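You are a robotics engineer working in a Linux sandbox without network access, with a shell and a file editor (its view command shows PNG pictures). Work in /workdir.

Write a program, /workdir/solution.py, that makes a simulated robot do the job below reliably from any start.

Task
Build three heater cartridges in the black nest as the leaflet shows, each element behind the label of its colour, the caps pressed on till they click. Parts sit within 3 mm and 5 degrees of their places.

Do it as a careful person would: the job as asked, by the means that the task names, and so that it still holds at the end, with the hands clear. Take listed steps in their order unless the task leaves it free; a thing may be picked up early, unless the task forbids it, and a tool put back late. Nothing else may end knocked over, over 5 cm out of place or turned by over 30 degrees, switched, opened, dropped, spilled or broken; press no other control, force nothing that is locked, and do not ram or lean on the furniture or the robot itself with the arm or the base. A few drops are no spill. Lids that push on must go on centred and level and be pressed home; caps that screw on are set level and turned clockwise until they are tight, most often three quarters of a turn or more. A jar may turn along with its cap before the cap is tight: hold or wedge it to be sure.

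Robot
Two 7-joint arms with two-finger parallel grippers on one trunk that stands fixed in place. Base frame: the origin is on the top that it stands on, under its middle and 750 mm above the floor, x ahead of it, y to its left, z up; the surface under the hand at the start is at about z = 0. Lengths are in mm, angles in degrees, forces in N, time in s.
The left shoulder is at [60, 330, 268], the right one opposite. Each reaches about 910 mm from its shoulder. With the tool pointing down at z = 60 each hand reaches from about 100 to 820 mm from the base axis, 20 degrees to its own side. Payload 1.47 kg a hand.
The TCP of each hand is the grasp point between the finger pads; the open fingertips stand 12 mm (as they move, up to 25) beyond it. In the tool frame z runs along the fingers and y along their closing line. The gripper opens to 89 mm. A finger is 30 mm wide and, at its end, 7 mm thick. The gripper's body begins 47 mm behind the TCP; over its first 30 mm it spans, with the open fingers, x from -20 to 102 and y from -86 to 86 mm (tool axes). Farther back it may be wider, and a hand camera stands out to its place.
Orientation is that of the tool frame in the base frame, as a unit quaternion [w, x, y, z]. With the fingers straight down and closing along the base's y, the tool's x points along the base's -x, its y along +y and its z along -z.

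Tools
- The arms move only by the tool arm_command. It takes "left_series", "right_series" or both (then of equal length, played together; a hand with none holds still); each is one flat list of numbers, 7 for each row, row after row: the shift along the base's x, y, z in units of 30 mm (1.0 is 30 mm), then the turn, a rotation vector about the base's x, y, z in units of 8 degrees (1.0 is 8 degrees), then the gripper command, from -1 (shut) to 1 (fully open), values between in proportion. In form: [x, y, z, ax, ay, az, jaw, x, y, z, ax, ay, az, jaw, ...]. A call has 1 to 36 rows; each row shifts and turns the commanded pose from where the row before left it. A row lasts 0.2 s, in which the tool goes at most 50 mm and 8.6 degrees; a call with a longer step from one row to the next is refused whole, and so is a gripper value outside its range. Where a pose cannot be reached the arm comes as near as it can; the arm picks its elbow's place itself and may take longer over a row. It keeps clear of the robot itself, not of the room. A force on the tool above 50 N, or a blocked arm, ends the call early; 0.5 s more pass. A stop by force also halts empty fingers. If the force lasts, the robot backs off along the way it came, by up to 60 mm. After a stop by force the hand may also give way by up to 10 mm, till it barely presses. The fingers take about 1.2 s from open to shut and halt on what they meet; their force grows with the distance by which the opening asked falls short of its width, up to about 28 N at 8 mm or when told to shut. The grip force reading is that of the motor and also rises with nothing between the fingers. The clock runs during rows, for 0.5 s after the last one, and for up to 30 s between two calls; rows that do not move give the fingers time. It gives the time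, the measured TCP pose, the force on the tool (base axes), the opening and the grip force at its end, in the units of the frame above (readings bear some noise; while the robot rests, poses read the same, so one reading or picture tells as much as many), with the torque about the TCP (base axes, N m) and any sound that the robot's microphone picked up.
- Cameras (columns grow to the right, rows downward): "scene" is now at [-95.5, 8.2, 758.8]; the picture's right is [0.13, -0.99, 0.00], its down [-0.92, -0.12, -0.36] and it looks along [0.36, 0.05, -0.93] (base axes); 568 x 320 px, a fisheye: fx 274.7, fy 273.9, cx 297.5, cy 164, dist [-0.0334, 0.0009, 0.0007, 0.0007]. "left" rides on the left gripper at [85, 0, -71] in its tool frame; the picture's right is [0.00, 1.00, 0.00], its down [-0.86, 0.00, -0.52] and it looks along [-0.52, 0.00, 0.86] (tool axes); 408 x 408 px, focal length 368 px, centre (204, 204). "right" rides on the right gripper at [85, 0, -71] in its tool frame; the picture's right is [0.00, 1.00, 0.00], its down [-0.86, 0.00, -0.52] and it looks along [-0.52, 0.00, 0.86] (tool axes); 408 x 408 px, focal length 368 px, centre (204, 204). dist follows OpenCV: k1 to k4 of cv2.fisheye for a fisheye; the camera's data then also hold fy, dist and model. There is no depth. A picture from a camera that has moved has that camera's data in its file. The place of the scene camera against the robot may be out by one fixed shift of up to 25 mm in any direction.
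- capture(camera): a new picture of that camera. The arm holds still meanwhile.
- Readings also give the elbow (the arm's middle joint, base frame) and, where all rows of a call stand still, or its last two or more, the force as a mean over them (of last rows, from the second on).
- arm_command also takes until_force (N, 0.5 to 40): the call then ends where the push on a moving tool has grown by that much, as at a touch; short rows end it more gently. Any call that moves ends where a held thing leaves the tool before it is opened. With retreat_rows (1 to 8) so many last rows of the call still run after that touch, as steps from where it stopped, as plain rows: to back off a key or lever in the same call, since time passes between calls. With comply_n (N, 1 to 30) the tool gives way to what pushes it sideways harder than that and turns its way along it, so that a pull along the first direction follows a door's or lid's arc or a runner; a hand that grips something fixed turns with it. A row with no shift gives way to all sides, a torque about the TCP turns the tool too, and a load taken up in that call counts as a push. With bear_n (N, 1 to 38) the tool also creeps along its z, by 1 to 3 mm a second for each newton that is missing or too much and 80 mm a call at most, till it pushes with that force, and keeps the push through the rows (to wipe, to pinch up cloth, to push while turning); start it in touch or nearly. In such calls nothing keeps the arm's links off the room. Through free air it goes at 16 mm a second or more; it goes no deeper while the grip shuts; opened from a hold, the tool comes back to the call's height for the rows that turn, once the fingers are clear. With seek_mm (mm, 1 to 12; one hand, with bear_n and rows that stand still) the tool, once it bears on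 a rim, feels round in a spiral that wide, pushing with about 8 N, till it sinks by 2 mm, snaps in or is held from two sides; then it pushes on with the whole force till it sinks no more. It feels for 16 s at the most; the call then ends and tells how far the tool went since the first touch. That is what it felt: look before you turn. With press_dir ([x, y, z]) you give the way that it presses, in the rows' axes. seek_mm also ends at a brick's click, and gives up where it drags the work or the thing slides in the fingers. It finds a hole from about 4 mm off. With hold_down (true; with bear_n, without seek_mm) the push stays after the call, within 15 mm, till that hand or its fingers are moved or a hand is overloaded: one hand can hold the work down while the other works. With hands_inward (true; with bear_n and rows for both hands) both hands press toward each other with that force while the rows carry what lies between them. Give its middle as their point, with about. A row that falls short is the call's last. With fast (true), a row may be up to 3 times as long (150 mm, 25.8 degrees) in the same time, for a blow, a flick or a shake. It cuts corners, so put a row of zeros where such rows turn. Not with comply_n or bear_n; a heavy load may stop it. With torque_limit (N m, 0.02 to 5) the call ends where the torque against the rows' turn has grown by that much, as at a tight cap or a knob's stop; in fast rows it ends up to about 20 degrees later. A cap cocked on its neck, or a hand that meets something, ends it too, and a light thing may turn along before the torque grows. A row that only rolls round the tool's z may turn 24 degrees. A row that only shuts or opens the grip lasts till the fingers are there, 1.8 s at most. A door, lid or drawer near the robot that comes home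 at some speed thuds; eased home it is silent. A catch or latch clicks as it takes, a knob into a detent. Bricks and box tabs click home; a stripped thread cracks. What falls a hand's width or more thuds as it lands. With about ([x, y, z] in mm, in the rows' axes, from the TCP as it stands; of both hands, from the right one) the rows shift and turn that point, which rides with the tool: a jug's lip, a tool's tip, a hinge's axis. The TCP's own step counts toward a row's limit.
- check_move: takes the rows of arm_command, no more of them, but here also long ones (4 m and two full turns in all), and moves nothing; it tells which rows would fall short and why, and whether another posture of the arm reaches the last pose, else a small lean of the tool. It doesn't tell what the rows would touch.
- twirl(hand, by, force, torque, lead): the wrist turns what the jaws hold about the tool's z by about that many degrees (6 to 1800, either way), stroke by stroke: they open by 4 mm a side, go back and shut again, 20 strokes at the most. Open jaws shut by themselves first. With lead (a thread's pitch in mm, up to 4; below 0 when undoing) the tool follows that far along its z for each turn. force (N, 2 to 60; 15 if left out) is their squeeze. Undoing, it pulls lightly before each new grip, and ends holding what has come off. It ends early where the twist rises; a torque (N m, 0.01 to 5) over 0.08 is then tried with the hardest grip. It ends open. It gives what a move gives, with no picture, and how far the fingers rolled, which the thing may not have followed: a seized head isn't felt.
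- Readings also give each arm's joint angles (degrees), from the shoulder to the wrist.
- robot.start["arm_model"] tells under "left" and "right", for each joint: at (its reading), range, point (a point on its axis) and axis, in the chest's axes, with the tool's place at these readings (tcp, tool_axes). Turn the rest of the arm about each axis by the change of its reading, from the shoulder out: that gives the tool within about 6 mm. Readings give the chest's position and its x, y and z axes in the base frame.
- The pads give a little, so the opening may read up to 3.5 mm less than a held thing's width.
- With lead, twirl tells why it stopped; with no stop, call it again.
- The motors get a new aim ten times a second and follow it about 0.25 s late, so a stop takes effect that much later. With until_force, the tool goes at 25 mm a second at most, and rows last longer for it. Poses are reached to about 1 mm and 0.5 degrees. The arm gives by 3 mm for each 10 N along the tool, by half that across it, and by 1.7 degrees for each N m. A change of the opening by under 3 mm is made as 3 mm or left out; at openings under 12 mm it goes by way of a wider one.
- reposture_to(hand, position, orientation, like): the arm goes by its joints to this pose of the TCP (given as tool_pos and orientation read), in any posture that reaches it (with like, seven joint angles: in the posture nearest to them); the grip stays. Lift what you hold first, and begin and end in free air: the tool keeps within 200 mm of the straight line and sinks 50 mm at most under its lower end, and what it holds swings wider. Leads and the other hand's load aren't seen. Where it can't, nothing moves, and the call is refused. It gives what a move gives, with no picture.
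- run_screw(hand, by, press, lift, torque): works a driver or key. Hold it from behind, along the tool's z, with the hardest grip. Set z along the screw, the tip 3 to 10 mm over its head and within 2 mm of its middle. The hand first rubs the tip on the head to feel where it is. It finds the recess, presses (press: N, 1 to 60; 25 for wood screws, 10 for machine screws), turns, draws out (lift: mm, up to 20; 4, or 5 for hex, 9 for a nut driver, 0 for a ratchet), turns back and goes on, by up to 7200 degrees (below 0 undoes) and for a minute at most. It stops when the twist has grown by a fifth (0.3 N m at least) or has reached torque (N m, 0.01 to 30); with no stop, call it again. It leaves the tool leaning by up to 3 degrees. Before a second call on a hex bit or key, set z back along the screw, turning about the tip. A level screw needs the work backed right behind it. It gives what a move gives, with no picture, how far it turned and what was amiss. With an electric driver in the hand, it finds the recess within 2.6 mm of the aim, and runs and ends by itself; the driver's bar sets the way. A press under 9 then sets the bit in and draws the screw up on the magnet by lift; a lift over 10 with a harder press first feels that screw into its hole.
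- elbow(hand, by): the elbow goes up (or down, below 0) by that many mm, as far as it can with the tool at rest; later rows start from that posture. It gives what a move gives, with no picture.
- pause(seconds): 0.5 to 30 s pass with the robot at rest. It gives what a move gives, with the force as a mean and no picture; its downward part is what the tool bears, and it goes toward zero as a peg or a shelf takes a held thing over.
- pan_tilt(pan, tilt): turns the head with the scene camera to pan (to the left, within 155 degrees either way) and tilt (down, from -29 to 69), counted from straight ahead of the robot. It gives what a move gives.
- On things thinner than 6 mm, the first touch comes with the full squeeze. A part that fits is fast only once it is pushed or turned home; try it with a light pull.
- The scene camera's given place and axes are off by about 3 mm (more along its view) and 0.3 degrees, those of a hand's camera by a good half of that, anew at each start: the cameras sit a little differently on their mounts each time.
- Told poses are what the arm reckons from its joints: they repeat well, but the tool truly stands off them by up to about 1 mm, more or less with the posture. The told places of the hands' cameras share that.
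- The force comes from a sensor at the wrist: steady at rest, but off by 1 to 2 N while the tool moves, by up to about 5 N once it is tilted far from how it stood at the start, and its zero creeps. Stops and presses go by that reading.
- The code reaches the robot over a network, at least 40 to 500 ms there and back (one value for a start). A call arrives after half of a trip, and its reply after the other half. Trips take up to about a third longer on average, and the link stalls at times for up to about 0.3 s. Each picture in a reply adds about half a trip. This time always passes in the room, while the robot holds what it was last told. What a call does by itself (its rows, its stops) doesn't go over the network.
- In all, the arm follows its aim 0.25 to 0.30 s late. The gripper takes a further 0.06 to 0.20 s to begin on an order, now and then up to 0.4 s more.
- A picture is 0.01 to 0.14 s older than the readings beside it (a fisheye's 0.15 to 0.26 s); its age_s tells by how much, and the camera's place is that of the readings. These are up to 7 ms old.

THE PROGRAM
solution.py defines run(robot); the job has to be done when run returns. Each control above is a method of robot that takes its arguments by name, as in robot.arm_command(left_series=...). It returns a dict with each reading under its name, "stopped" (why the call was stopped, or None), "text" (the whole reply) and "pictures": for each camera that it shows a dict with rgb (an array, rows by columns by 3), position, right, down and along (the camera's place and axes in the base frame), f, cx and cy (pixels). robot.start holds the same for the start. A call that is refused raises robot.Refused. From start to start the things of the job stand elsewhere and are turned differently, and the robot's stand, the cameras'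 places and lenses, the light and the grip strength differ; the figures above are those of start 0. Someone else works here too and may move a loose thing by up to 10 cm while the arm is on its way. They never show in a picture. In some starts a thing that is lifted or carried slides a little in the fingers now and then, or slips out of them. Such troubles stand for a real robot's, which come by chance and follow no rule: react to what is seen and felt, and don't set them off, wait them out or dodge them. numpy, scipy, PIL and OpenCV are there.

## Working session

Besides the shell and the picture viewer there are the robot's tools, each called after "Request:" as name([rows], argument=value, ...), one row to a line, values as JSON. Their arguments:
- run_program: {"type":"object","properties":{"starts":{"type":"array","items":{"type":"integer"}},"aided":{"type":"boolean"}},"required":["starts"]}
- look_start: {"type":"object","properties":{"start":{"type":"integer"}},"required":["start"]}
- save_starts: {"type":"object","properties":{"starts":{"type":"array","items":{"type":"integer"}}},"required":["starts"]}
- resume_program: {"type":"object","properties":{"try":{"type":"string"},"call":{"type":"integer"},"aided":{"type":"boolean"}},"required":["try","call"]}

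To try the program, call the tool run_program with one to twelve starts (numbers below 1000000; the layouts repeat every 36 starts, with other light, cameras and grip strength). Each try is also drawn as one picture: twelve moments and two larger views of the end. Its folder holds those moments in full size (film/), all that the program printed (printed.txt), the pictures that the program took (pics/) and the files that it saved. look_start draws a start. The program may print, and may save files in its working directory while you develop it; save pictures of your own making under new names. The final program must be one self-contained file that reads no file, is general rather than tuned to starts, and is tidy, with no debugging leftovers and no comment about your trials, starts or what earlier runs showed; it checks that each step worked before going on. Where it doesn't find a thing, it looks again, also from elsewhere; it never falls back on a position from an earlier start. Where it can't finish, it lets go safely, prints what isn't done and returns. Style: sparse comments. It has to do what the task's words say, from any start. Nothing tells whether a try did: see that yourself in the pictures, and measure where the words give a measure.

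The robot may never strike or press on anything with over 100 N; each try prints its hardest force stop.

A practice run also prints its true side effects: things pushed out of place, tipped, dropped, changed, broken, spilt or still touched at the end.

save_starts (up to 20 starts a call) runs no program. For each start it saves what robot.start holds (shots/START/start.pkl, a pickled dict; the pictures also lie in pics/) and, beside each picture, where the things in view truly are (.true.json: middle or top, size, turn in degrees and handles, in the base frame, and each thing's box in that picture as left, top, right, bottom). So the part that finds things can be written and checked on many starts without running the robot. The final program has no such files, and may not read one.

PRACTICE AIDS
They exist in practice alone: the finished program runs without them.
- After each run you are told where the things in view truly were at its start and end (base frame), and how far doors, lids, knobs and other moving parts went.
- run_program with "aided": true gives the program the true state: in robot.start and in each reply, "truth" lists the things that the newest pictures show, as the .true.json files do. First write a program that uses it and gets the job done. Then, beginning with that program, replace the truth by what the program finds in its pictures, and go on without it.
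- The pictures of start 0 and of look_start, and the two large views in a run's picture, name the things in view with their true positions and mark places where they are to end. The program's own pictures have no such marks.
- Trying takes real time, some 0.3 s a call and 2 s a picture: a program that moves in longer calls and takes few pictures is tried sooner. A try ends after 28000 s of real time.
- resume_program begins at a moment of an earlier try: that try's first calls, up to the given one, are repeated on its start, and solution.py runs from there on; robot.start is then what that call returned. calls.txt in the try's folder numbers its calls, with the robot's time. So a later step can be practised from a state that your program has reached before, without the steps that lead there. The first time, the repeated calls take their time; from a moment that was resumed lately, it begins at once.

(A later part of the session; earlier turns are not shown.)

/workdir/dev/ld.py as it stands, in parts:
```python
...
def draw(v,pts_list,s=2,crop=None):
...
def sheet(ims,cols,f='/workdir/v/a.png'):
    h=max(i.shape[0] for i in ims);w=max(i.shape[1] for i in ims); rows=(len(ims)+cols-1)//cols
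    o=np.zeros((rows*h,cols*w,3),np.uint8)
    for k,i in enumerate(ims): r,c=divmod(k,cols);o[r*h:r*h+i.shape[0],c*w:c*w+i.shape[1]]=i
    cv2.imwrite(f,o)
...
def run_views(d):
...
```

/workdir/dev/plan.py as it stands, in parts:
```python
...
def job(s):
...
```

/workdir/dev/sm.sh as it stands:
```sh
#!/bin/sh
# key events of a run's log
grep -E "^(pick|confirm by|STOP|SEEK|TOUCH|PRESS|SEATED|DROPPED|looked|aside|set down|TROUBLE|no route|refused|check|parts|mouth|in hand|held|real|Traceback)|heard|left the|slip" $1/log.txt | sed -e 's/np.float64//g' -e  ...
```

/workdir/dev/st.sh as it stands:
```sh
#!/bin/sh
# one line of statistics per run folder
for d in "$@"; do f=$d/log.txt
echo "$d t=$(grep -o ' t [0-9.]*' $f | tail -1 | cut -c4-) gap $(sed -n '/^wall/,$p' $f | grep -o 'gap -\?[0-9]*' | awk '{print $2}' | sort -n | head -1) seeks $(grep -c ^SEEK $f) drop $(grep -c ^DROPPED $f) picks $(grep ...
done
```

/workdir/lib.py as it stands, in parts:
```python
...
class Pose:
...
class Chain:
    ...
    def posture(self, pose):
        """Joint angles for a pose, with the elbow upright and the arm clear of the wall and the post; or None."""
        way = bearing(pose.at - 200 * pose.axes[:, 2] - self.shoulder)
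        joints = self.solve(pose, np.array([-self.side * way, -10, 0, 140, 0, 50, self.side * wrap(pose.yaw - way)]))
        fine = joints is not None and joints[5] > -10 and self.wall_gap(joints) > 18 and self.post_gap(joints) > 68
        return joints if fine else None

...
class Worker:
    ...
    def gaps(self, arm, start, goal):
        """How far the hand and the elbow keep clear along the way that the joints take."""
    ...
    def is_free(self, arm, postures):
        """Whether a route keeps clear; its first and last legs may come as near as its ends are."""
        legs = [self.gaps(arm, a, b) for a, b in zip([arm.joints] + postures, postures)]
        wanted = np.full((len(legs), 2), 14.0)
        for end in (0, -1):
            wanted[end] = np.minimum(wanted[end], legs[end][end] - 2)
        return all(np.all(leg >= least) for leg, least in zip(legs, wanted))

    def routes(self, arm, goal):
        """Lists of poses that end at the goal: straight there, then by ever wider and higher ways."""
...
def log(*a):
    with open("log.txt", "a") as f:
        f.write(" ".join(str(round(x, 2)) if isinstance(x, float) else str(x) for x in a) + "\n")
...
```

Request:
run_program(starts=[34,35,1,6,11,28,7,16,33,3], aided=true)

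```text
start 34: the program ran to its end; ended at 1111 s after 583 calls; force stops 0; side effects: none; picture: runs/020_start34/film.png
truly, at the start (base frame, mm): cartridge barrel middle [185.0, 68.0, 26.0], turned -28.0 degrees; red heater element middle [296.0, 319.0, 33.0], turned -108.0 degrees; wick tube middle [354.0, 36.0, 20.0], turned -176.0 degrees; silicone seal middle [350.0, -147.0, 4.0], turned 127.0 degrees; cartridge barrel middle [483.0, 343.0, 26.0], turned 5.0 degrees; yellow heater element middle [261.0, 181.0, 33.0], turned -94.0 degrees; wick tube middle [426.0, 31.0, 20.0], turned -157.0 degrees; silicone seal middle [135.0, -86.0, 4.0], turned 158.0 degrees; cartridge barrel middle [347.0, 227.0, 26.0], turned 151.0 degrees; blue heater element middle [354.0, 306.0, 33.0], turned -98.0 degrees; wick tube middle [148.0, -161.0, 20.0], turned -55.0 degrees; silicone seal middle [232.0, -190.0, 4.0], turned 163.0 degrees; end cap middle [326.0, -244.0, 8.0], turned -68.0 degrees; end cap middle [214.0, -295.0, 8.0], turned -60.0 degrees; end cap middle [379.0, -338.0, 8.0], turned -76.0 degrees; leaflet middle [623.0, 101.0, 133.0], turned -90.0 degrees
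truly, at the end (base frame, mm): cartridge barrel middle [297.0, 20.0, 32.0], turned -3.0 degrees; red heater element middle [298.0, 83.0, 43.0], turned -62.0 degrees; wick tube middle [298.0, 20.0, 35.0], turned 103.0 degrees; silicone seal middle [298.0, 21.0, 59.0], turned -125.0 degrees; yellow heater element middle [298.0, 20.0, 43.0], turned -109.0 degrees; wick tube middle [298.0, 83.0, 35.0], turned -145.0 degrees; silicone seal middle [297.0, 82.0, 59.0], turned 58.0 degrees; cartridge barrel middle [297.0, 82.0, 32.0], turned 121.0 degrees; end cap middle [298.0, -42.0, 59.0], turned -35.0 degrees; end cap middle [297.0, 82.0, 59.0], turned -14.0 degrees; end cap middle [297.0, 20.0, 59.0], turned -20.0 degrees; stock carton middle [647.0, -500.0, 50.0], turned -87.0 degrees
All three cartridges are built.

start 35: the program ran to its end; ended at 1172 s after 684 calls; force stops 0; side effects: none; picture: runs/020_start35/film.png
truly, at the start (base frame, mm): cartridge barrel middle [463.0, 388.0, 26.0], turned -32.0 degrees; red heater element middle [351.0, 228.0, 33.0], turned -105.0 degrees; wick tube middle [182.0, -32.0, 20.0], turned 97.0 degrees; cartridge barrel middle [292.0, 244.0, 26.0], turned 163.0 degrees; yellow heater element middle [381.0, 318.0, 33.0], turned -149.0 degrees; wick tube middle [421.0, -326.0, 20.0], turned 163.0 degrees; silicone seal middle [367.0, 71.0, 4.0], turned -21.0 degrees; cartridge barrel middle [117.0, 140.0, 26.0], turned 117.0 degrees; blue heater element middle [209.0, 310.0, 33.0], turned -75.0 degrees; wick tube middle [355.0, -196.0, 20.0], turned -167.0 degrees; silicone seal middle [384.0, 137.0, 4.0], turned 55.0 degrees; end cap middle [98.0, -204.0, 8.0], turned -101.0 degrees;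 end cap middle [266.0, -196.0, 8.0], turned 80.0 degrees; end cap middle [310.0, -265.0, 8.0], turned -100.0 degrees; leaflet middle [580.0, 104.0, 133.0], turned -103.0 degrees
truly, at the end (base frame, mm): cartridge barrel middle [297.0, 70.0, 32.0], turned -91.0 degrees; red heater element middle [297.0, 132.0, 43.0], turned -129.0 degrees; wick tube middle [297.0, 131.0, 35.0], turned 80.0 degrees; cartridge barrel middle [297.0, 131.0, 32.0], turned 141.0 degrees; yellow heater element middle [297.0, 71.0, 43.0], turned 165.0 degrees; silicone seal middle [296.0, 70.0, 59.0], turned -11.0 degrees; cartridge barrel middle [297.0, 9.0, 32.0], turned -133.0 degrees; silicone seal middle [297.0, 131.0, 59.0], turned 38.0 degrees; end cap middle [297.0, 131.0, 59.0], turned -134.0 degrees; end cap middle [297.0, 70.0, 59.0], turned 123.0 degrees; end cap middle [297.0, 9.0, 59.0], turned -60.0 degrees; stock carton middle [647.0, -450.0, 50.0], turned -87.0 degrees
All three cartridges are built.

start 1: the program ran to its end; ended at 1038 s after 578 calls; force stops 0; side effects: none; picture: runs/020_start1/film.png
truly, at the start (base frame, mm): cartridge barrel middle [169.0, -48.0, 26.0], turned -105.0 degrees; red heater element middle [288.0, 205.0, 33.0], turned -68.0 degrees; cartridge barrel middle [99.0, 62.0, 26.0], turned -148.0 degrees; yellow heater element middle [446.0, 260.0, 33.0], turned -85.0 degrees; wick tube middle [134.0, -108.0, 20.0], turned 14.0 degrees; silicone seal middle [469.0, -413.0, 4.0], turned 178.0 degrees; cartridge barrel middle [285.0, 370.0, 26.0], turned -169.0 degrees; blue heater element middle [153.0, 180.0, 33.0], turned -107.0 degrees; wick tube middle [217.0, 19.0, 20.0], turned -18.0 degrees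; end cap middle [199.0, -314.0, 8.0], turned -103.0 degrees; end cap middle [389.0, -270.0, 8.0], turned -53.0 degrees; end cap middle [280.0, -362.0, 8.0], turned -80.0 degrees; leaflet middle [612.0, -128.0, 133.0], turned -95.0 degrees; stock carton middle [647.0, -550.0, 50.0], turned -87.0 degrees
truly, at the end (base frame, mm): cartridge barrel middle [297.0, -30.0, 32.0], turned -88.0 degrees; red heater element middle [297.0, 31.0, 43.0], turned -82.0 degrees; wick tube middle [298.0, 32.0, 35.0], turned -81.0 degrees; silicone seal middle [297.0, 32.0, 59.0], turned 63.0 degrees; cartridge barrel middle [298.0, -92.0, 32.0], turned 129.0 degrees; yellow heater element middle [298.0, -30.0, 43.0], turned -139.0 degrees; wick tube middle [297.0, -30.0, 35.0], turned -53.0 degrees; cartridge barrel middle [298.0, 32.0, 32.0], turned 130.0 degrees; silicone seal middle [298.0, -30.0, 59.0], turned 133.0 degrees; end cap middle [298.0, -92.0, 59.0], turned -64.0 degrees; end cap middle [297.0, -30.0, 59.0], turned -80.0 degrees; end cap middle [298.0, 32.0, 59.0], turned -15.0 degrees; leaflet middle [612.0, -128.0, 133.0], turned -95.0 degrees; stock carton middle [647.0, -550.0, 50.0], turned -87.0 degrees
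All three cartridges are built.

start 6: the program ran to its end; ended at 1081 s after 603 calls; force stops 0; side effects: none; picture: runs/020_start6/film.png
truly, at the start (base frame, mm): cartridge barrel middle [391.0, 103.0, 26.0], turned -71.0 degrees; red heater element middle [429.0, 353.0, 33.0], turned -56.0 degrees; wick tube middle [431.0, 8.0, 20.0], turned 106.0 degrees; silicone seal middle [197.0, 40.0, 4.0], turned -178.0 degrees; yellow heater element middle [270.0, 321.0, 33.0], turned -71.0 degrees; wick tube middle [150.0, -54.0, 20.0], turned 1.0 degrees; silicone seal middle [409.0, 178.0, 4.0], turned 173.0 degrees; cartridge barrel middle [349.0, 255.0, 26.0], turned 146.0 degrees; blue heater element middle [214.0, 281.0, 33.0], turned -6.0 degrees; wick tube middle [449.0, -62.0, 20.0], turned -115.0 degrees; silicone seal middle [376.0, -10.0, 4.0], turned -93.0 degrees; end cap middle [117.0, -128.0, 8.0], turned -77.0 degrees; end cap middle [220.0, -188.0, 8.0], turned -110.0 degrees; end cap middle [350.0, -148.0, 8.0], turned 98.0 degrees; leaflet middle [619.0, -55.0, 133.0], turned -94.0 degrees
truly, at the end (base frame, mm): cartridge barrel middle [297.0, 70.0, 32.0], turned -170.0 degrees; red heater element middle [297.0, 133.0, 43.0], turned -75.0 degrees; wick tube middle [297.0, 70.0, 35.0], turned -16.0 degrees; silicone seal middle [297.0, 133.0, 59.0], turned -153.0 degrees; cartridge barrel middle [297.0, 132.0, 32.0], turned -143.0 degrees; yellow heater element middle [296.0, 70.0, 43.0], turned -140.0 degrees; wick tube middle [297.0, 132.0, 35.0], turned 43.0 degrees; silicone seal middle [296.0, 70.0, 59.0], turned 150.0 degrees; end cap middle [297.0, 8.0, 59.0], turned -96.0 degrees; end cap middle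 [297.0, 132.0, 59.0], turned 109.0 degrees; end cap middle [277.0, -48.0, 12.0], turned 157.0 degrees; stock carton middle [647.0, -450.0, 50.0], turned -87.0 degrees
Stopped: the cap is out of reach
Not done: still to be fitted are 1 x cap

start 11: the program ran to its end; ended at 804 s after 425 calls; force stops 0; side effects: none; picture: runs/020_start11/film.png
truly, at the start (base frame, mm): cartridge barrel middle [374.0, 253.0, 26.0], turned 130.0 degrees; red heater element middle [157.0, 180.0, 33.0], turned -74.0 degrees; wick tube middle [259.0, -283.0, 20.0], turned 163.0 degrees; silicone seal middle [202.0, -265.0, 4.0], turned 153.0 degrees; cartridge barrel middle [292.0, 110.0, 26.0], turned -23.0 degrees; yellow heater element middle [350.0, 113.0, 33.0], turned 120.0 degrees; wick tube middle [303.0, -154.0, 20.0], turned -7.0 degrees; silicone seal middle [-73.0, -289.0, 4.0], turned -126.0 degrees; cartridge barrel middle [316.0, -46.0, 26.0], turned -48.0 degrees; blue heater element middle [227.0, 165.0, 33.0], turned 176.0 degrees; wick tube middle [366.0, -173.0, 20.0], turned 25.0 degrees; silicone seal middle [152.0, -197.0, 4.0], turned -155.0 degrees; end cap middle [58.0, -223.0, 8.0], turned -97.0 degrees; end cap middle [312.0, -246.0, 8.0], turned -99.0 degrees; end cap middle [190.0, -404.0, 8.0], turned -122.0 degrees; leaflet middle [522.0, -110.0, 133.0], turned -92.0 degrees
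truly, at the end (base frame, mm): cartridge barrel middle [197.0, 31.0, 32.0], turned 78.0 degrees; silicone seal middle [197.0, -93.0, 59.0], turned -171.0 degrees; cartridge barrel middle [197.0, -92.0, 32.0], turned -124.0 degrees; yellow heater element middle [198.0, -31.0, 43.0], turned -65.0 degrees; silicone seal middle [-73.0, -289.0, 4.0], turned -125.0 degrees; cartridge barrel middle [197.0, -31.0, 32.0], turned -59.0 degrees; blue heater element middle [197.0, -93.0, 43.0], turned 134.0 degrees; silicone seal middle [198.0, -31.0, 59.0], turned -67.0 degrees; end cap middle [58.0, -223.0, 8.0], turned -97.0 degrees; end cap middle [312.0, -246.0, 8.0], turned -99.0 degrees; end cap middle [190.0, -404.0, 8.0], turned -122.0 degrees; stock carton middle [547.0, -550.0, 50.0], turned -87.0 degrees; leaflet middle [522.0, -110.0, 133.0], turned -92.0 degrees
Stopped: there is no free place for the seal
Not done: still to be fitted are 1 x seal, 3 x cap

start 28: the program ran to its end; ended at 613 s after 275 calls; force stops 0; side effects: none; picture: runs/020_start28/film.png
truly, at the start (base frame, mm): cartridge barrel middle [109.0, 69.0, 26.0], turned 164.0 degrees; red heater element middle [173.0, 230.0, 33.0], turned 177.0 degrees; wick tube middle [109.0, -253.0, 20.0], turned -55.0 degrees; silicone seal middle [210.0, -143.0, 4.0], turned -164.0 degrees; cartridge barrel middle [348.0, 213.0, 26.0], turned -9.0 degrees; yellow heater element middle [221.0, 354.0, 33.0], turned -50.0 degrees; wick tube middle [374.0, 85.0, 20.0], turned 14.0 degrees; silicone seal middle [192.0, -203.0, 4.0], turned 5.0 degrees; cartridge barrel middle [326.0, -31.0, 26.0], turned 180.0 degrees; blue heater element middle [239.0, 269.0, 33.0],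 turned -95.0 degrees; silicone seal middle [387.0, -195.0, 4.0], turned -70.0 degrees; end cap middle [248.0, -217.0, 8.0], turned -125.0 degrees; end cap middle [330.0, -209.0, 8.0], turned -76.0 degrees; end cap middle [236.0, -304.0, 8.0], turned -98.0 degrees; stock carton middle [597.0, -500.0, 50.0], turned -87.0 degrees; leaflet middle [565.0, -7.0, 133.0], turned -88.0 degrees
truly, at the end (base frame, mm): cartridge barrel middle [247.0, 20.0, 32.0], turned -175.0 degrees; red heater element middle [247.0, 82.0, 43.0], turned 168.0 degrees; wick tube middle [109.0, -253.0, 20.0], turned -55.0 degrees; silicone seal middle [210.0, -143.0, 4.0], turned -164.0 degrees; cartridge barrel middle [247.0, -42.0, 32.0], turned -138.0 degrees; yellow heater element middle [304.0, 138.0, 8.0], turned -74.0 degrees; wick tube middle [378.0, 286.0, 20.0], turned 74.0 degrees; silicone seal middle [192.0, -203.0, 4.0], turned 5.0 degrees; cartridge barrel middle [247.0, 82.0, 32.0], turned -180.0 degrees; blue heater element middle [248.0, -43.0, 43.0], turned -140.0 degrees; silicone seal middle [387.0, -195.0, 4.0], turned -70.0 degrees; end cap middle [248.0, -217.0, 8.0], turned -125.0 degrees; end cap middle [330.0, -209.0, 8.0], turned -76.0 degrees; end cap middle [236.0, -304.0, 8.0], turned -98.0 degrees; stock carton middle [597.0, -500.0, 50.0], turned -87.0 degrees
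Stopped: the yellow is out of reach
Not done: still to be fitted are 3 x wick, 3 x seal, 3 x cap, 1 x yellow

start 7: the program ran to its end; ended at 1061 s after 607 calls; force stops 0; side effects: none; picture: runs/020_start7/film.png
truly, at the start (base frame, mm): cartridge barrel middle [271.0, 193.0, 26.0], turned -155.0 degrees; red heater element middle [302.0, 252.0, 33.0], turned -89.0 degrees; wick tube middle [205.0, -24.0, 20.0], turned -7.0 degrees; silicone seal middle [390.0, 27.0, 4.0], turned -107.0 degrees; cartridge barrel middle [379.0, 182.0, 26.0], turned -74.0 degrees; yellow heater element middle [462.0, 312.0, 33.0], turned -37.0 degrees; wick tube middle [392.0, -156.0, 20.0], turned 48.0 degrees; silicone seal middle [48.0, -230.0, 4.0], turned -100.0 degrees; cartridge barrel middle [192.0, 68.0, 26.0], turned -66.0 degrees; blue heater element middle [84.0, 210.0, 33.0], turned -50.0 degrees; wick tube middle [248.0, -142.0, 20.0], turned -68.0 degrees; silicone seal middle [408.0, -62.0, 4.0], turned 150.0 degrees; end cap middle [264.0, -224.0, 8.0], turned -101.0 degrees; end cap middle [399.0, -229.0, 8.0], turned 39.0 degrees; end cap middle [298.0, -310.0, 8.0], turned -98.0 degrees; leaflet middle [556.0, 43.0, 133.0], turned -89.0 degrees
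truly, at the end (base frame, mm): cartridge barrel middle [297.0, -42.0, 32.0], turned -126.0 degrees; wick tube middle [297.0, 83.0, 35.0], turned 90.0 degrees; silicone seal middle [297.0, 83.0, 59.0], turned -96.0 degrees; cartridge barrel middle [297.0, 82.0, 32.0], turned -94.0 degrees; yellow heater element middle [298.0, 20.0, 43.0], turned -42.0 degrees; wick tube middle [298.0, 20.0, 35.0], turned 82.0 degrees; cartridge barrel middle [297.0, 20.0, 32.0], turned 142.0 degrees; blue heater element middle [297.0, -41.0, 43.0], turned -19.0 degrees; wick tube middle [297.0, -41.0, 35.0], turned -102.0 degrees; silicone seal middle [297.0, 20.0, 59.0], turned 172.0 degrees; end cap middle [297.0, -42.0, 59.0], turned -79.0 degrees; end cap middle [297.0, 82.0, 59.0], turned 83.0 degrees; end cap middle [297.0, 20.0, 59.0], turned -47.0 degrees; stock carton middle [647.0, -500.0, 50.0], turned -87.0 degrees
All three cartridges are built.

start 16: the program ran to its end; ended at 1876 s after 1014 calls; force stops 0; side effects: none; picture: runs/020_start16/film.png
truly, at the start (base frame, mm): cartridge barrel middle [275.0, 305.0, 26.0], turned 21.0 degrees; wick tube middle [393.0, 11.0, 20.0], turned -114.0 degrees; yellow heater element middle [415.0, 387.0, 33.0], turned -104.0 degrees; wick tube middle [597.0, -215.0, 20.0], turned -47.0 degrees; silicone seal middle [72.0, 37.0, 4.0], turned 151.0 degrees; cartridge barrel middle [431.0, 144.0, 26.0], turned -103.0 degrees; blue heater element middle [159.0, 270.0, 33.0], turned -174.0 degrees; wick tube middle [206.0, 80.0, 20.0], turned -73.0 degrees; silicone seal middle [67.0, -188.0, 4.0], turned 24.0 degrees; end cap middle [151.0, -103.0, 8.0], turned -119.0 degrees; end cap middle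 [402.0, -135.0, 8.0], turned -63.0 degrees; end cap middle [322.0, -135.0, 8.0], turned -110.0 degrees; leaflet middle [624.0, 110.0, 133.0], turned -88.0 degrees
truly, at the end (base frame, mm): cartridge barrel middle [297.0, 182.0, 32.0], turned 106.0 degrees; end cap middle [297.0, 120.0, 59.0], turned -130.0 degrees; end cap middle [297.0, 58.0, 59.0], turned -34.0 degrees; end cap middle [269.0, 72.0, 43.0], turned 60.0 degrees; stock carton middle [647.0, -400.0, 50.0], turned -87.0 degrees
Stopped: a part was not found: cap
Not done: still to be fitted are 1 x cap

start 33: the program ran to its end; ended at 942 s after 441 calls; force stops 0; side effects: none; picture: runs/020_start33/film.png
truly, at the start (base frame, mm): cartridge barrel middle [390.0, 101.0, 26.0], turned -126.0 degrees; red heater element middle [327.0, 380.0, 33.0], turned -105.0 degrees; wick tube middle [202.0, 239.0, 20.0], turned -8.0 degrees; silicone seal middle [427.0, -55.0, 4.0], turned 78.0 degrees; cartridge barrel middle [471.0, 198.0, 26.0], turned 4.0 degrees; yellow heater element middle [347.0, 277.0, 33.0], turned -109.0 degrees; wick tube middle [343.0, -247.0, 20.0], turned 69.0 degrees; silicone seal middle [139.0, -280.0, 4.0], turned -16.0 degrees; cartridge barrel middle [242.0, -16.0, 26.0], turned 151.0 degrees; blue heater element middle [289.0, 308.0, 33.0], turned 17.0 degrees; wick tube middle [214.0, 106.0, 20.0], turned -42.0 degrees; silicone seal middle [421.0, 27.0, 4.0], turned -45.0 degrees; end cap middle [94.0, -157.0, 8.0], turned -83.0 degrees; end cap middle [233.0, -108.0, 8.0], turned -113.0 degrees; end cap middle [403.0, -217.0, 8.0], turned -96.0 degrees; leaflet middle [621.0, 36.0, 133.0], turned -89.0 degrees
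truly, at the end (base frame, mm): cartridge barrel middle [298.0, 58.0, 32.0], turned -6.0 degrees; cartridge barrel middle [298.0, 120.0, 32.0], turned -7.0 degrees; silicone seal middle [138.0, -280.0, 4.0], turned -16.0 degrees; cartridge barrel middle [297.0, 182.0, 32.0], turned 173.0 degrees; end cap middle [94.0, -157.0, 8.0], turned -83.0 degrees; end cap middle [233.0, -108.0, 8.0], turned -113.0 degrees; end cap middle [403.0, -217.0, 8.0], turned -96.0 degrees; stock carton middle [647.0, -400.0, 50.0], turned -87.0 degrees
Stopped: the seal is out of reach
Not done: still to be fitted are 1 x seal, 3 x cap

start 3: the program ran to its end; ended at 2344 s after 992 calls; force stops 0; side effects: none; picture: runs/020_start3/film.png
truly, at the start (base frame, mm): cartridge barrel middle [271.0, 149.0, 26.0], turned 72.0 degrees; red heater element middle [199.0, 116.0, 33.0], turned -43.0 degrees; wick tube middle [426.0, -457.0, 20.0], turned 12.0 degrees; cartridge barrel middle [336.0, 154.0, 26.0], turned 101.0 degrees; yellow heater element middle [454.0, 134.0, 33.0], turned -72.0 degrees; wick tube middle [450.0, -59.0, 20.0], turned 165.0 degrees; silicone seal middle [421.0, -312.0, 4.0], turned -45.0 degrees; cartridge barrel middle [199.0, -67.0, 26.0], turned -63.0 degrees; blue heater element middle [121.0, 186.0, 33.0], turned -83.0 degrees; wick tube middle [179.0, -264.0, 20.0], turned -141.0 degrees; silicone seal middle [337.0, -210.0, 4.0], turned 47.0 degrees; end cap middle [236.0, -387.0, 8.0], turned -127.0 degrees; end cap middle [414.0, -256.0, 8.0], turned -91.0 degrees; end cap middle [337.0, -352.0, 8.0], turned -92.0 degrees; leaflet middle [615.0, -78.0, 133.0], turned -93.0 degrees
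truly, at the end (base frame, mm): cartridge barrel middle [297.0, 32.0, 32.0], turned 64.0 degrees; red heater element middle [298.0, -28.0, 41.0], turned 119.0 degrees; wick tube middle [426.0, -457.0, 20.0], turned 12.0 degrees; silicone seal middle [243.0, -268.0, 4.0], turned 21.0 degrees; cartridge barrel middle [297.0, -31.0, 32.0], turned 83.0 degrees; yellow heater element middle [381.0, -60.0, 33.0], turned -35.0 degrees; wick tube middle [450.0, -59.0, 20.0], turned 165.0 degrees; silicone seal middle [421.0, -312.0, 4.0], turned -45.0 degrees; cartridge barrel middle [297.0, -92.0, 32.0], turned -58.0 degrees; wick tube middle [179.0, -264.0, 20.0], turned -141.0 degrees; silicone seal middle [337.0, -210.0, 4.0], turned 47.0 degrees; end cap middle [236.0, -387.0, 8.0], turned -127.0 degrees; end cap middle [414.0, -256.0, 8.0], turned -91.0 degrees; end cap middle [337.0, -352.0, 8.0], turned -92.0 degrees; stock carton middle [647.0, -550.0, 50.0], turned -87.0 degrees
Stopped: too many attempts failed
Not done: still to be fitted are 3 x wick, 3 x seal, 3 x cap, 1 x yellow
```

```bash
cd /workdir; sh dev/st.sh runs/020_*; cat > dev/tail.sh <<'E'
#!/bin/sh
grep -E "^(pick|confirm by|STOP|SEEK|TOUCH|SEATED|DROPPED|XDROP|looked|aside|set down|TROUBLE|no route|refused|check|in hand|held|fallen|BUILT|Traceback)|left the" $1/log.txt | sed -e 's/np.float64//g' -e 's/  */ /g' -e 's/\(\.[0-9]\)[0-9]*/\1/g' | cut -c1-${3:-170} | tail -${2:-14}
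E
for s in 6 11 28 33; do echo "== $s"; sh dev/tail.sh runs/020_start$s 13; done
```

```text
runs/020_start1 t=1037.5 gap 110 seeks 4 drop 7 picks 31 aside 8 refused 7 noroute 0 looked 11 thud 3  
runs/020_start11 t=804.3 gap 105 seeks 8 drop 4 picks 23 aside 18 refused 1 noroute 13 looked 13 thud 2  TROUBLE there is no free place for the seal
runs/020_start16 t=1875.7 gap 20 seeks 3 drop 8 picks 49 aside 17 refused 8 noroute 0 looked 156 thud 2  TROUBLE a part was not found: cap
runs/020_start28 t=612.8 gap 45 seeks 0 drop 3 picks 18 aside 8 refused 0 noroute 5 looked 7 thud 1  TROUBLE the yellow is out of reach
runs/020_start3 t=2344.0 gap 113 seeks 16 drop 4 picks 39 aside 16 refused 10 noroute 0 looked 200 thud 2  TROUBLE too many attempts failed
runs/020_start33 t=941.8 gap 25 seeks 8 drop 6 picks 23 aside 4 refused 5 noroute 0 looked 21 thud 3  TROUBLE the seal is out of reach
runs/020_start34 t=1110.7 gap 40 seeks 7 drop 6 picks 32 aside 6 refused 0 noroute 0 looked 23 thud 0  
runs/020_start35 t=1172.0 gap 21 seeks 5 drop 9 picks 40 aside 12 refused 18 noroute 0 looked 18 thud 0  
runs/020_start6 t=1080.6 gap 29 seeks 7 drop 7 picks 32 aside 10 refused 1 noroute 0 looked 20 thud 1  TROUBLE the cap is out of reach
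runs/020_start7 t=1061.2 gap 55 seeks 5 drop 7 picks 33 aside 10 refused 9 noroute 0 looked 11 thud 3  
== 6
BUILT cap 2
pick cap upright [ 117.1 -128.7 0. ] right 74.1 9 cost 37.4
held [ 9.6 0. 26.9] [-0.1 0. -0.9] seen [ 0.8 -0.1 -0. ] 0.5
aside Pose(at=array([ 165.0, -114.5, 28.0]), yaw=64.0, lean=9.0) upright [ 167.4 -109.8 8. ]
set down at 0.0
pick cap upright [ 167.4 -109.8 0. ] right 64.0 0 cost 2.9
held [ 0.3 0. 28.3] [ 0. -0. -1.] seen [ 0.8 -0.1 0. ] 0.6
in hand [-0.0 0.0 0. ] 0.6 0.6 w 38.9
STOP cap [-0.0 0.0 60.4] tips 64.7
STOP cap [ 0.7 1.0 51.8] tips 56.1
TOUCH 68.4
BUILT cap 0
TROUBLE the cap is out of reach
== 11
aside Pose(at=array([ 246.4, -486.5, 29.7]), yaw=-40.0, lean=21.0) upright [ 247.5 -487.4 4. ]
no route Pose(at=array([ -71.7, -289.2, 129.9]), yaw=162.9, lean=21.0) Pose(at=array([ 246.4, -486.5, 129.7]), yaw=-40.0, lean=21.0)
aside Pose(at=array([ 266.4, -459.0, 29.7]), yaw=-32.0, lean=21.0) upright [ 267.6 -459.8 4. ]
no route Pose(at=array([ -71.7, -289.2, 129.9]), yaw=162.9, lean=21.0) Pose(at=array([ 266.4, -459.0, 129.7]), yaw=-32.0, lean=21.0)
aside Pose(at=array([ 282.4 , -429.0, 29.7]), yaw=-24.0, lean=21.0) upright [ 283.7 -429.6 4. ]
no route Pose(at=array([ -71.7, -289.2, 129.9]), yaw=162.9, lean=21.0) Pose(at=array([ 282.4 , -429.0, 129.7]), yaw=-24.0, lean=21.0)
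aside Pose(at=array([ 294.0, -397.1, 29.7]), yaw=-16.0, lean=21.0) upright [ 295.4 -397.5 4. ]
no route Pose(at=array([ -71.7, -289.2, 129.9]), yaw=162.9, lean=21.0) Pose(at=array([ 294.0, -397.1, 129.7]), yaw=-16.0, lean=21.0)
aside Pose(at=array([ 246.1, -487.6, 29.7]), yaw=5.0, lean=21.0) upright [ 247.5 -487.4 4. ]
no route Pose(at=array([ -71.7, -289.2, 129.9]), yaw=162.9, lean=21.0) Pose(at=array([ 246.1, -487.6, 129.7]), yaw=5.0, lean=21.0)
aside Pose(at=array([ 247.4, -486.0, 29.7]), yaw=-85.0, lean=21.0) upright [ 247.5 -487.4 4. ]
no route Pose(at=array([ -71.7, -289.2, 129.9]), yaw=162.9, lean=21.0) Pose(at=array([ 247.4, -486.0, 129.7]), yaw=-85.0, lean=21.0)
no route Pose(at=array([ -71.3, -289.3, 125. ]), yaw=163.0, lean=20.9) Pose(at=array([ 347.0, -370.3, 330. ]), yaw=(-3.5), lean=0.0)
== 28
aside Pose(at=array([273.3, 196.7, 76.5]), yaw=-32.0, lean=15.0) upright [267.6 200.2 33. ]
set down at -0.0
pick red upright [267.6 200.2 0. ] left -32.0 0 cost 2.9
held [-0.0 0. 77.2] [-0. 0. -1.] seen [ 0.4 -0.3 0. ] 0.6
in hand [-0.2 0.2 0. ] 0.7 0.6 w 8.1
STOP red [-0.1 -0.4 10.1] tips 62.3
SEATED? red barrel [ 0.3 0.1 -18. ] 0.6 stem 1.0 1.0 filled 0.1
BUILT red 2
pick wick upright [375.7 83.8 0. ] left -67.9 0 cost 14.7
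held [-0.3 0. 53.8] [ 0. -0. -1.] seen [ 0.3 -0.0 0. ] 0.8
aside Pose(at=array([377.1, 285.5, 53.8]), yaw=-8.0, lean=-0.0) upright [376.7 285.5 20. ]
set down at 0.0
TROUBLE the yellow is out of reach
== 33
looked at [280.3 145.0 103.3] [] MISSING []
pick seal upright [224.9 114.6 0. ] left -172.5 0 cost 24.4
held [-0.2 0. 26.6] [-0. 0. -1.] seen [-0.3 -0.0 0. ] 0.9
in hand [-0.0 0.0 0. ] 0.9 0.9 w 22.4
STOP seal [-0.1 -0.0 65.7] tips 67.3
STOP seal [-0.3 -0.2 56.5] tips 58.1
TOUCH 62.6
BUILT seal 1
pick seal upright [ 137.1 -280.5 0. ] right 32.7 33 cost 91.5
looked at [ 138. -280.4 4. ] [] MISSING []
pick seal upright [ 137.3 -280.3 0. ] right 32.7 33 cost 91.1
looked at [ 137.8 -279.9 4. ] [] MISSING []
TROUBLE the seal is out of reach
```

```bash
cd /workdir; ls runs | tr '\n' ' '; echo; awk '/^pick seal upright \[ 137/{c=11} c>0{print; c--}' runs/020_start33/log.txt | sed -e 's/np.float64//g' -e 's/  */ /g' | cut -c1-230 | head -24; echo; awk '/^pick seal upright \[ -7/{c=12} c>0{print; c--}' runs/020_start11/log.txt | sed -e 's/np.float64//g' -e 's/  */ /g' | cut -c1-200 | head -24
```

```text
002_start1 004_start0 005_start0 006_start0 007_start0 008_start16 009_start11 009_start12 009_start14 009_start16 010_start0 010_start14 010_start2 010_start6 011_start0 011_start28 011_start33 011_start7 012_start0 013_start0 014_start12 014_start28 014_start33 015_start0 016_start0 016_start12 016_start14 016_start16 016_start2 016_start29 016_start31 016_start32 016_start33 016_start7 017_start0 017_start2 017_start39 017_start40 017_start41 017_start44 017_start45 017_start46 017_start49 017_start51 017_start53 017_start7 018_start0 018_start18 018_start19 018_start2 018_start20 018_start21 018_start22 018_start23 018_start24 018_start25 018_start26 018_start7 019_start1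 019_start11 019_start16 019_start27 019_start28 019_start3 019_start30 019_start33 019_start34 019_start35 019_start6 019_start7 020_start1 020_start11 020_start16 020_start28 020_start3 020_start33 020_start34 020_start35 020_start6 020_start7 
pick seal upright [ 137.15 -280.52 0. ] right 32.73 33 cost 91.56
swing [-25. -37. -0. 133. 0. 84. -90.] [ 1. -0. -0. -0. -0. 0. 1.]
left at [322.5 452.4 330.2] err [-0.33 -0.06 0.2 ] F [-0.3, -0.5, 0.6] w 18.4 0.1 t 887.2 gap 699 
swing [ 33. -32. 0. 167. 0. 78. 0.] [-0. 0. 1. 0. 0. -0. -0.]
right at [ 156.2 -267.8 109.2] err [-0.45 0.19 -0.54] F [1.3, -0.3, 0.5] w 36.8 0.0 t 889.2 gap 36 
PIC 100 right
confirm seal [ 137.15 -280.52 0. ] [ 138. -280.46 -0. ] upright 0.97
right at [ 152.4 -271.1 124.4] err [ 0.78 0.6 -0.6 ] F [1.4, -0.4, 0.3] w 33.6 0.0 t 892.2 gap 26 
right at [ 151.9 -271.2 30.3] err [ 0.28 0.5 -0.09] F [1.4, -0.4, 0.5] w 33.6 0.0 t 897.0 gap 84 
right at [ 151.8 -271.2 30.4] err [0.18 0.5 0.01] F [1.4, -0.1, 0.9] w 18.8 0.1 t 898.6 gap 84 
right at [ 151.8 -271.2 30.3] err [ 0.18 0.5 -0.09] F [1.3, -0.3, 0.7] w 33.6 0.0 t 900.2 gap 84 
pick seal upright [ 137.3 -280.32 0. ] right 32.78 33 cost 91.1
swing [-25. -37. 0. 133. 0. 84. 90.] [-1. -0. 0. 0. 0. -0. -0.]
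left at [322.3 452.7 330. ] err [-0.53 0.24 0. ] F [-0.7, -0.5, 0.4] w 18.4 0.1 t 914.6 gap 696 
swing [ 33. -32. 0. 167. 0. 78. 0.] [-0. 0. 1. -0. 0. 0. -0.]
right at [ 156.2 -267.3 109.7] err [-0.58 0.47 -0.04] F [1.5, -0.2, 0.5] w 33.6 0.0 t 916.6 gap 36 
PIC 102 right
confirm seal [ 137.3 -280.32 0. ] [ 137.88 -279.95 0. ] upright 0.98
right at [ 151.3 -270.9 125.3] err [-0.05 0.38 0.3 ] F [1.3, -0.5, 0.4] w 33.6 0.0 t 919.6 gap 25 
right at [ 151.8 -271. 30.6] err [0.45 0.28 0.21] F [1.2, -0.2, 0.6] w 33.6 0.1 t 924.4 gap 84 
right at [ 151.7 -271.1 30.8] err [0.35 0.18 0.41] F [1.1, -0.3, 0.8] w 18.8 0.0 t 926.0 gap 84 
right at [ 151.7 -271.1 30.7] err [0.35 0.18 0.31] F [1.2, -0.4, 0.6] w 33.6 0.0 t 927.6 gap 84 

pick seal upright [ -73.48 -289.06 0. ] right 162.94 21 cost 40.06
swing [ 45. -51. -0. 168. 0. 84. -0.] [ 1. -1. -0. 0. -0. 0. 0.]
right at [ 149.7 -240.4 149.9] err [-0.4 -0.6 -0.1] F [0.3, 0.0, -0.1] w 18.5 0.0 t 764.8 gap 105 
swing [163. -48. -0. 172. 0. 77. -0.] [-1. 0. 1. -0. 1. -0. -1.]
right at [ -62.2 -292.8 118.7] err [-0.16 -0.23 0.01] F [0.5, -0.2, -0.3] w 18.5 0.1 t 767.9 gap 184 
PIC 97 right
mouth cap upright 0.54 1.0
confirm seal [ -73.48 -289.06 0. ] [ -72.68 -288.94 0. ] upright 0.97
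right at [ -71.7 -289.1 124.4] err [ 0.01 0.14 -0.6 ] F [-0.1, -0.7, 0.1] w 42.5 0.1 t 770.0 gap 180 
right at [ -71.4 -289.6 29.2] err [ 0.31 -0.36 -0.77] F [0.3, -0.1, -0.1] w 42.5 0.1 t 774.5 gap 205 
right at [ -71.4 -289.6 29.7] err [ 0.31 -0.36 -0.27] F [0.1, -0.5, 0.1] w 22.5 14.5 t 776.5 gap 204 
PIC 98 right
```

```bash
cd /workdir; for r in 016_start33 014_start33 020_start7; do grep -A9 -E "^pick seal upright \[ *(13[78]|4[6-9])\." runs/$r/log.txt | grep -E "^(pick|held|right at)" | sed -e 's/np.float64//g' -e 's/  */ /g' | cut -c1-140 | head -8; done; grep -n "inset" dev/src_v*/50_job.py | cut -c1-200; sh dev/sm.sh runs/009_start11 | tail -3; cd dev; cat > t_33.py <<'E'
from ld import *
V={v.n:v for v in run_views('/workdir/runs/020_start33')}
sheet([draw(V[n],[],2) for n in (100,)],1)
E
python3 t_33.py
```

```text
pick seal upright [ 137.55 -280.52 0. ] right 32.59 36 cost 99.51 back 45
right at [ 155.4 -268.5 106.6] err [-0.14 0.51 -0.31] F [1.3, -0.7, 0.0] w 45.2 0.0 t 582.9 gap 48 
right at [ 193.9 -244.9 106.3] err [ 0.16 0.33 -0.61] F [1.2, -0.6, 0.1] w 42.4 0.1 t 586.5 gap 77 
right at [ 146.9 -275.1 30.2] err [ 0.06 0.11 -0.09] F [1.3, -0.5, 0.1] w 42.0 0.1 t 591.3 gap 91 
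right at [ 146.9 -275.1 30.4] err [0.06 0.11 0.11] F [1.2, -0.5, 0.3] w 22.4 12.9 t 593.5 gap 91 
pick seal upright [ 137.26 -280.48 0. ] right 32.71 30 cost 81.5 back 45
right at [ 141. -278.1 111.8] err [-0.32 -0.23 -0.53] F [1.1, -0.5, 0.0] w 37.2 0.0 t 595.6 
pick seal upright [ 138.35 -280.22 -0. ] right 47.48 36 cost 86.07 back 45
right at [ 149.4 -268.9 107. ] err [ 0.64 -0.03 0.09] F [1.0, -0.6, 0.2] w 37.2 0.1 t 598.3 
pick seal upright [ 138.28 -280.49 -0. ] right 17.36 36 cost 86.41 back 45
right at [ 153.4 -276.2 106.9] err [ 0.42 -0.3 -0.01] F [1.3, -0.1, -0.1] w 37.2 0.0 t 601.1 
pick seal upright [ 138. -280.29 0. ] right 2.57 30 cost 104.68 back 45
right at [ 273.8 -200.8 200.3] err [-0.19 0.03 0.3 ] F [0.3, 0.0, -0.7] w 37.2 0.0 t 604.7 
pick seal upright [ 47.13 -229.9 0. ] right 97.33 27 cost 79.82
right at [ 43.8 -206.4 114.5] err [-0.22 -0.65 -0.18] F [-0.3, 0.7, 1.2] w 36.7 0.0 t 879.1 gap 97 
right at [ 47.2 -229.5 125.2] err [-0.37 0.01 0.2 ] F [-0.5, 0.7, 1.3] w 42.8 0.0 t 881.3 gap 58 
right at [ 47.2 -230. 30.9] err [-0.37 -0.49 0.56] F [-0.5, 0.8, 1.2] w 42.8 0.0 t 885.7 gap 160 
dev/src_v2/50_job.py:33:            inset = np.clip(norm((part.middle - self.arm.chain.shoulder)[:2]) - BASE_KEEP_OUT - 15, 4, 10)
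dev/src_v2/50_job.py:34:            spot = part.middle - min(self.lean, inset) * heading(self.yaw) * (wanted < 6)
dev/src_v3/50_job.py:34:            inset = np.clip(spare, 4, 10 if part.stance == "upright" else 4)
dev/src_v3/50_job.py:35:            spot = part.middle - min(self.lean, inset) * heading(self.yaw) * (wanted < 6)
dev/src_v4/50_job.py:35:            inset = np.clip(spare, 4, 10 if part.stance == "upright" else 4)
dev/src_v4/50_job.py:36:            spot = part.middle - min(self.lean, inset) * heading(self.yaw) * (wanted < 6)
dev/src_v5/50_job.py:35:            inset = np.clip(spare, 4, 10 if part.stance == "upright" else 4)
dev/src_v5/50_job.py:36:            spot = part.middle - min(self.lean, inset) * heading(self.yaw) * (wanted < 6)grep: runs/009_start11/log.txt: No such file or directory
```

View /workdir/v/a.png

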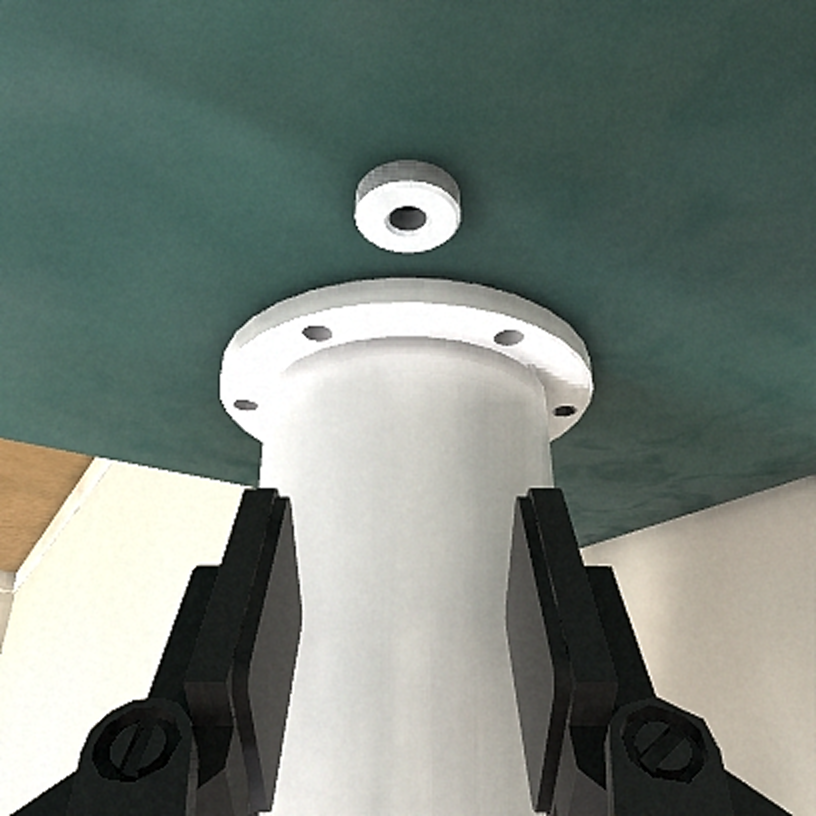

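```bash
cd /workdir; grep -n "BASE_KEEP_OUT" dev/src_v*/37_bench.py | cut -c1-170; grep -n "def drums" -A4 dev/src_v1/37_bench.py; for d in runs/01[4-9]_* runs/020_*; do grep -B6 "^check" $d/log.txt | grep -E "^(pick|check)" | sed -e 's/np.float64//g' -e 's/  */ /g' -e "s|^|${d#runs/} |" | cut -c1-260; done | head -40
```

```text
dev/src_v2/37_bench.py:7:STACK_TOP, BASE_KEEP_OUT = 82.0, 73.0
dev/src_v2/37_bench.py:53:        drums = list(POST) + [(*s[:2], BASE_KEEP_OUT, 0, 150) for s in self.shoulders] + self.stack_drums()
dev/src_v3/37_bench.py:7:STACK_TOP, BASE_KEEP_OUT = 82.0, 73.0
dev/src_v3/37_bench.py:53:        drums = list(POST) + [(*s[:2], BASE_KEEP_OUT, 0, 150) for s in self.shoulders] + self.stack_drums()
dev/src_v4/37_bench.py:7:STACK_TOP, BASE_KEEP_OUT = 82.0, 73.0
dev/src_v4/37_bench.py:53:        drums = list(POST) + [(*s[:2], BASE_KEEP_OUT, 0, 150) for s in self.shoulders] + self.stack_drums()
dev/src_v5/37_bench.py:7:BASE_KEEP_OUT = 73.0
dev/src_v5/37_bench.py:62:        drums = list(POST) + [(*s[:2], BASE_KEEP_OUT, 0, 150) for s in self.shoulders] + self.stack_drums()
51:    def drums(self, skip=()):
52-        drums = self.robot_drums() + self.stack_drums()
53-        if self.nest is not None:
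54-            drums += [(*self.nest.point(x, y)[:2], 19, 0, NEST_TOP) for x in (-24, 12) for y in np.linspace(-79, 79, 9)]
55-            drums += [(*self.nest.point(-6, y)[:2], 18, 0, 9) for y in (-108, 108)]
014_start33 check right hand would fall short: row 5 (row 5: the arm would meet the robot's body; short by 22.0 mm and 0.0 degrees; no clear posture reaches the last pose from here; it does with the tool turned by [-2.0, -14.0, 5.0] degrees about the base axes
014_start33 pick seal upright [ 138.35 -280.22 -0. ] right 47.48 36 cost 86.07 back 45
014_start33 check right hand would fall short: row 5 (row 5: the arm would meet the robot's body; short by 18.0 mm and 0.0 degrees; no clear posture reaches the last pose from here; it does with the tool turned by [14.0, -1.0, -6.0] degrees about the base axes
014_start33 pick seal upright [ 138.28 -280.49 -0. ] right 17.36 36 cost 86.41 back 45
014_start33 check right hand would fall short: row 5 (row 5: the arm would meet the robot's body; short by 28.0 mm and 0.0 degrees; no clear posture reaches the last pose from here)
014_start33 pick seal upright [ 138. -280.29 0. ] right 32.57 30 cost 76.35 back 45
014_start33 check right hand would fall short: row 5 (row 5: the arm would meet the robot's body; short by 22.0 mm and 0.0 degrees; no clear posture reaches the last pose from here)
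014_start33 pick seal upright [ 138.3 -280.43 0. ] right 47.39 36 cost 86.25 back 45
014_start33 check right hand would fall short: row 5 (row 5: the arm would meet the robot's body; short by 20.0 mm and 0.0 degrees; no clear posture reaches the last pose from here; it does with the tool turned by [14.0, -1.0, -6.0] degrees about the base axes
014_start33 pick seal upright [ 138.12 -280.54 0. ] right 17.39 36 cost 86.6 back 45
014_start33 check right hand would fall short: row 5 (row 5: the arm would meet the robot's body; short by 28.0 mm and 0.0 degrees; no clear posture reaches the last pose from here)
014_start33 pick seal upright [ 138.33 -280.58 0. ] right 32.3 30 cost 76.22 back 45
014_start33 check right hand would fall short: row 5 (row 5: the arm would meet the robot's body; short by 22.0 mm and 0.0 degrees; no clear posture reaches the last pose from here)
```

```bash
cd /workdir; grep -B3 -A2 "^no route" runs/020_start11/log.txt | sed -e 's/np.float64//g' -e 's/  */ /g' | cut -c1-200 | head -8; grep ^wall runs/020_start11/log.txt; grep "^no route" runs/020_start28/log.txt | sed -e 's/np.float64//g' -e 's/  */ /g' -e 's/\(\.[0-9]\)[0-9]*/\1/g'| cut -c1-200; cd dev; cat > t_route.py <<'E'
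from plan import *
lib.log=print
j=job(11); a=j.arms[1]; b=j.bench
b.parts=[p for p in b.parts if p.kind=='cap']; b.built=[['barrel','red','wick','seal']]*3
P=lib.Pose(np.array([-71.7,-289.2,129.9]),162.9,21.)
q=a.chain.posture(P); print(q)
a.reading=dict(a.reading); a.reading['right_joint angles']=q; a.at,a.axes=P.at,P.axes; a.reading['right_opening']=a.asked=22
goal=lib.Pose(np.array([282.4,-429.0,129.7]),-24,21)
for r in j.routes(a,goal):
    Q=[a.chain.posture(p) for p in r]
    print([(p.at.round().tolist(),round(p.yaw),round(p.lean)) for p in r[:-1]],[None if x is None else 1 for x in Q],end=' ')
    if all(x is not None for x in Q): print([(j.gaps(a,x,y).min(0).round().tolist()) for x,y in zip([q]+Q,Q)],j.is_free(a,Q))
    else: print()
E
python3 t_route.py
```

```text
held [12.02 0. 27.22] [-0.36 0. -0.93] seen [ 0.08 -0.01 0. ] 0.79
right at [ -71.7 -289.8 130.9] err [ 0.01 -0.56 0.93] F [0.2, -0.5, -0.5] w 22.5 14.2 t 778.6 gap 164 
aside Pose(at=array([ 246.48, -486.56, 29.72]), yaw=-40.0, lean=21.055509286476195) upright [ 247.58 -487.48 4. ]
no route Pose(at=array([ -71.71, -289.24, 129.97]), yaw=162.93607911301854, lean=21.0) Pose(at=array([ 246.48, -486.56, 129.72]), yaw=-40.0, lean=21.055509286476195)
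aside Pose(at=array([ 266.45, -459.07, 29.72]), yaw=-32.0, lean=21.055509286476195) upright [ 267.67 -459.83 4. ]
no route Pose(at=array([ -71.71, -289.24, 129.97]), yaw=162.93607911301854, lean=21.0) Pose(at=array([ 266.45, -459.07, 129.72]), yaw=-32.0, lean=21.055509286476195)
aside Pose(at=array([ 282.4 , -429.06, 29.72]), yaw=-24.0, lean=21.055509286476195) upright [ 283.72 -429.65 4. ]
no route Pose(at=array([ -71.71, -289.24, 129.97]), yaw=162.93607911301854, lean=21.0) Pose(at=array([ 282.4 , -429.06, 129.72]), yaw=-24.0, lean=21.055509286476195)
wall -685.0 640.0 [197.35 -27.92  24.  ]
no route Pose(at=array([ 549.6, -330.5, 380. ]), yaw=179.8, lean=0.0) Pose(at=array([ 341.2, -259.7, 330. ]), yaw=149.0, lean=0.0)
no route Pose(at=array([ 549.6, -330.5, 380. ]), yaw=179.8, lean=0.0) Pose(at=array([ 341.2, -259.7, 330. ]), yaw=81.5, lean=0.0)
no route Pose(at=array([ 549.6, -330.5, 380. ]), yaw=179.8, lean=0.0) Pose(at=array([ 341.2, -259.7, 330. ]), yaw=14.0, lean=0.0)
no route Pose(at=array([ 549.6, -330.5, 380. ]), yaw=179.8, lean=0.0) Pose(at=array([ 341.2, -259.7, 330. ]), yaw=-53.5, lean=0.0)
no route Pose(at=array([ 549.6, -330.5, 380. ]), yaw=179.8, lean=0.0) Pose(at=array([ 341.2, -259.7, 330. ]), yaw=-121.0, lean=0.0)
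[162.8  -45.96  -0.   169.03  -0.03  77.94  -0.07]
[] [1] [[-16.0, 145.0]] False
[([282.0, -429.0, 150.0], -24, 21)] [1, 1] [[-16.0, 143.0], [91.0, 166.0]] False
[([157.0, -233.0, 150.0], 45, 21)] [1, 1] [[13.0, 115.0], [42.0, 130.0]] False
[([157.0, -233.0, 150.0], 45, 21), ([282.0, -429.0, 150.0], -24, 21)] [1, 1, 1] [[13.0, 115.0], [42.0, 130.0], [91.0, 166.0]] False
[([325.0, -448.0, 160.0], -24, 0)] [1, 1] [[-9.0, 134.0], [91.0, 166.0]] False
[([226.0, -92.0, 160.0], 55, 0)] [1, 1] [[-31.0, 143.0], [55.0, 166.0]] False
[([226.0, -92.0, 160.0], 55, 0), ([325.0, -448.0, 160.0], -24, 0)] [1, 1, 1] [[-31.0, 143.0], [58.0, 178.0], [91.0, 166.0]] False
[([325.0, -448.0, 210.0], -24, 0)] [1, 1] [[-10.0, 131.0], [91.0, 166.0]] False
[([226.0, -92.0, 210.0], 55, 0)] [1, 1] [[-31.0, 137.0], [60.0, 163.0]] False
[([226.0, -92.0, 210.0], 55, 0), ([325.0, -448.0, 210.0], -24, 0)] [1, 1, 1] [[-31.0, 137.0], [85.0, 163.0], [91.0, 166.0]] False
[([371.0, -468.0, 380.0], -24, 0)] [1, 1] [[-32.0, 139.0], [91.0, 156.0]] False
[([278.0, -70.0, 380.0], 50, 0)] [1, 1] [[-33.0, 149.0], [49.0, 166.0]] False
[([278.0, -70.0, 380.0], 50, 0), ([371.0, -468.0, 380.0], -24, 0)] [1, 1, 1] [[-33.0, 149.0], [152.0, 165.0], [91.0, 156.0]] False
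[([325.0, -448.0, 380.0], -24, 0)] [1, 1] [[-23.0, 131.0], [91.0, 163.0]] False
[([159.0, -57.0, 380.0], 70, 0)] [1, 1] [[-32.0, 141.0], [60.0, 166.0]] False
[([159.0, -57.0, 380.0], 70, 0), ([325.0, -448.0, 380.0], -24, 0)] [1, 1, 1] [[-32.0, 141.0], [85.0, 164.0], [91.0, 163.0]] False
```

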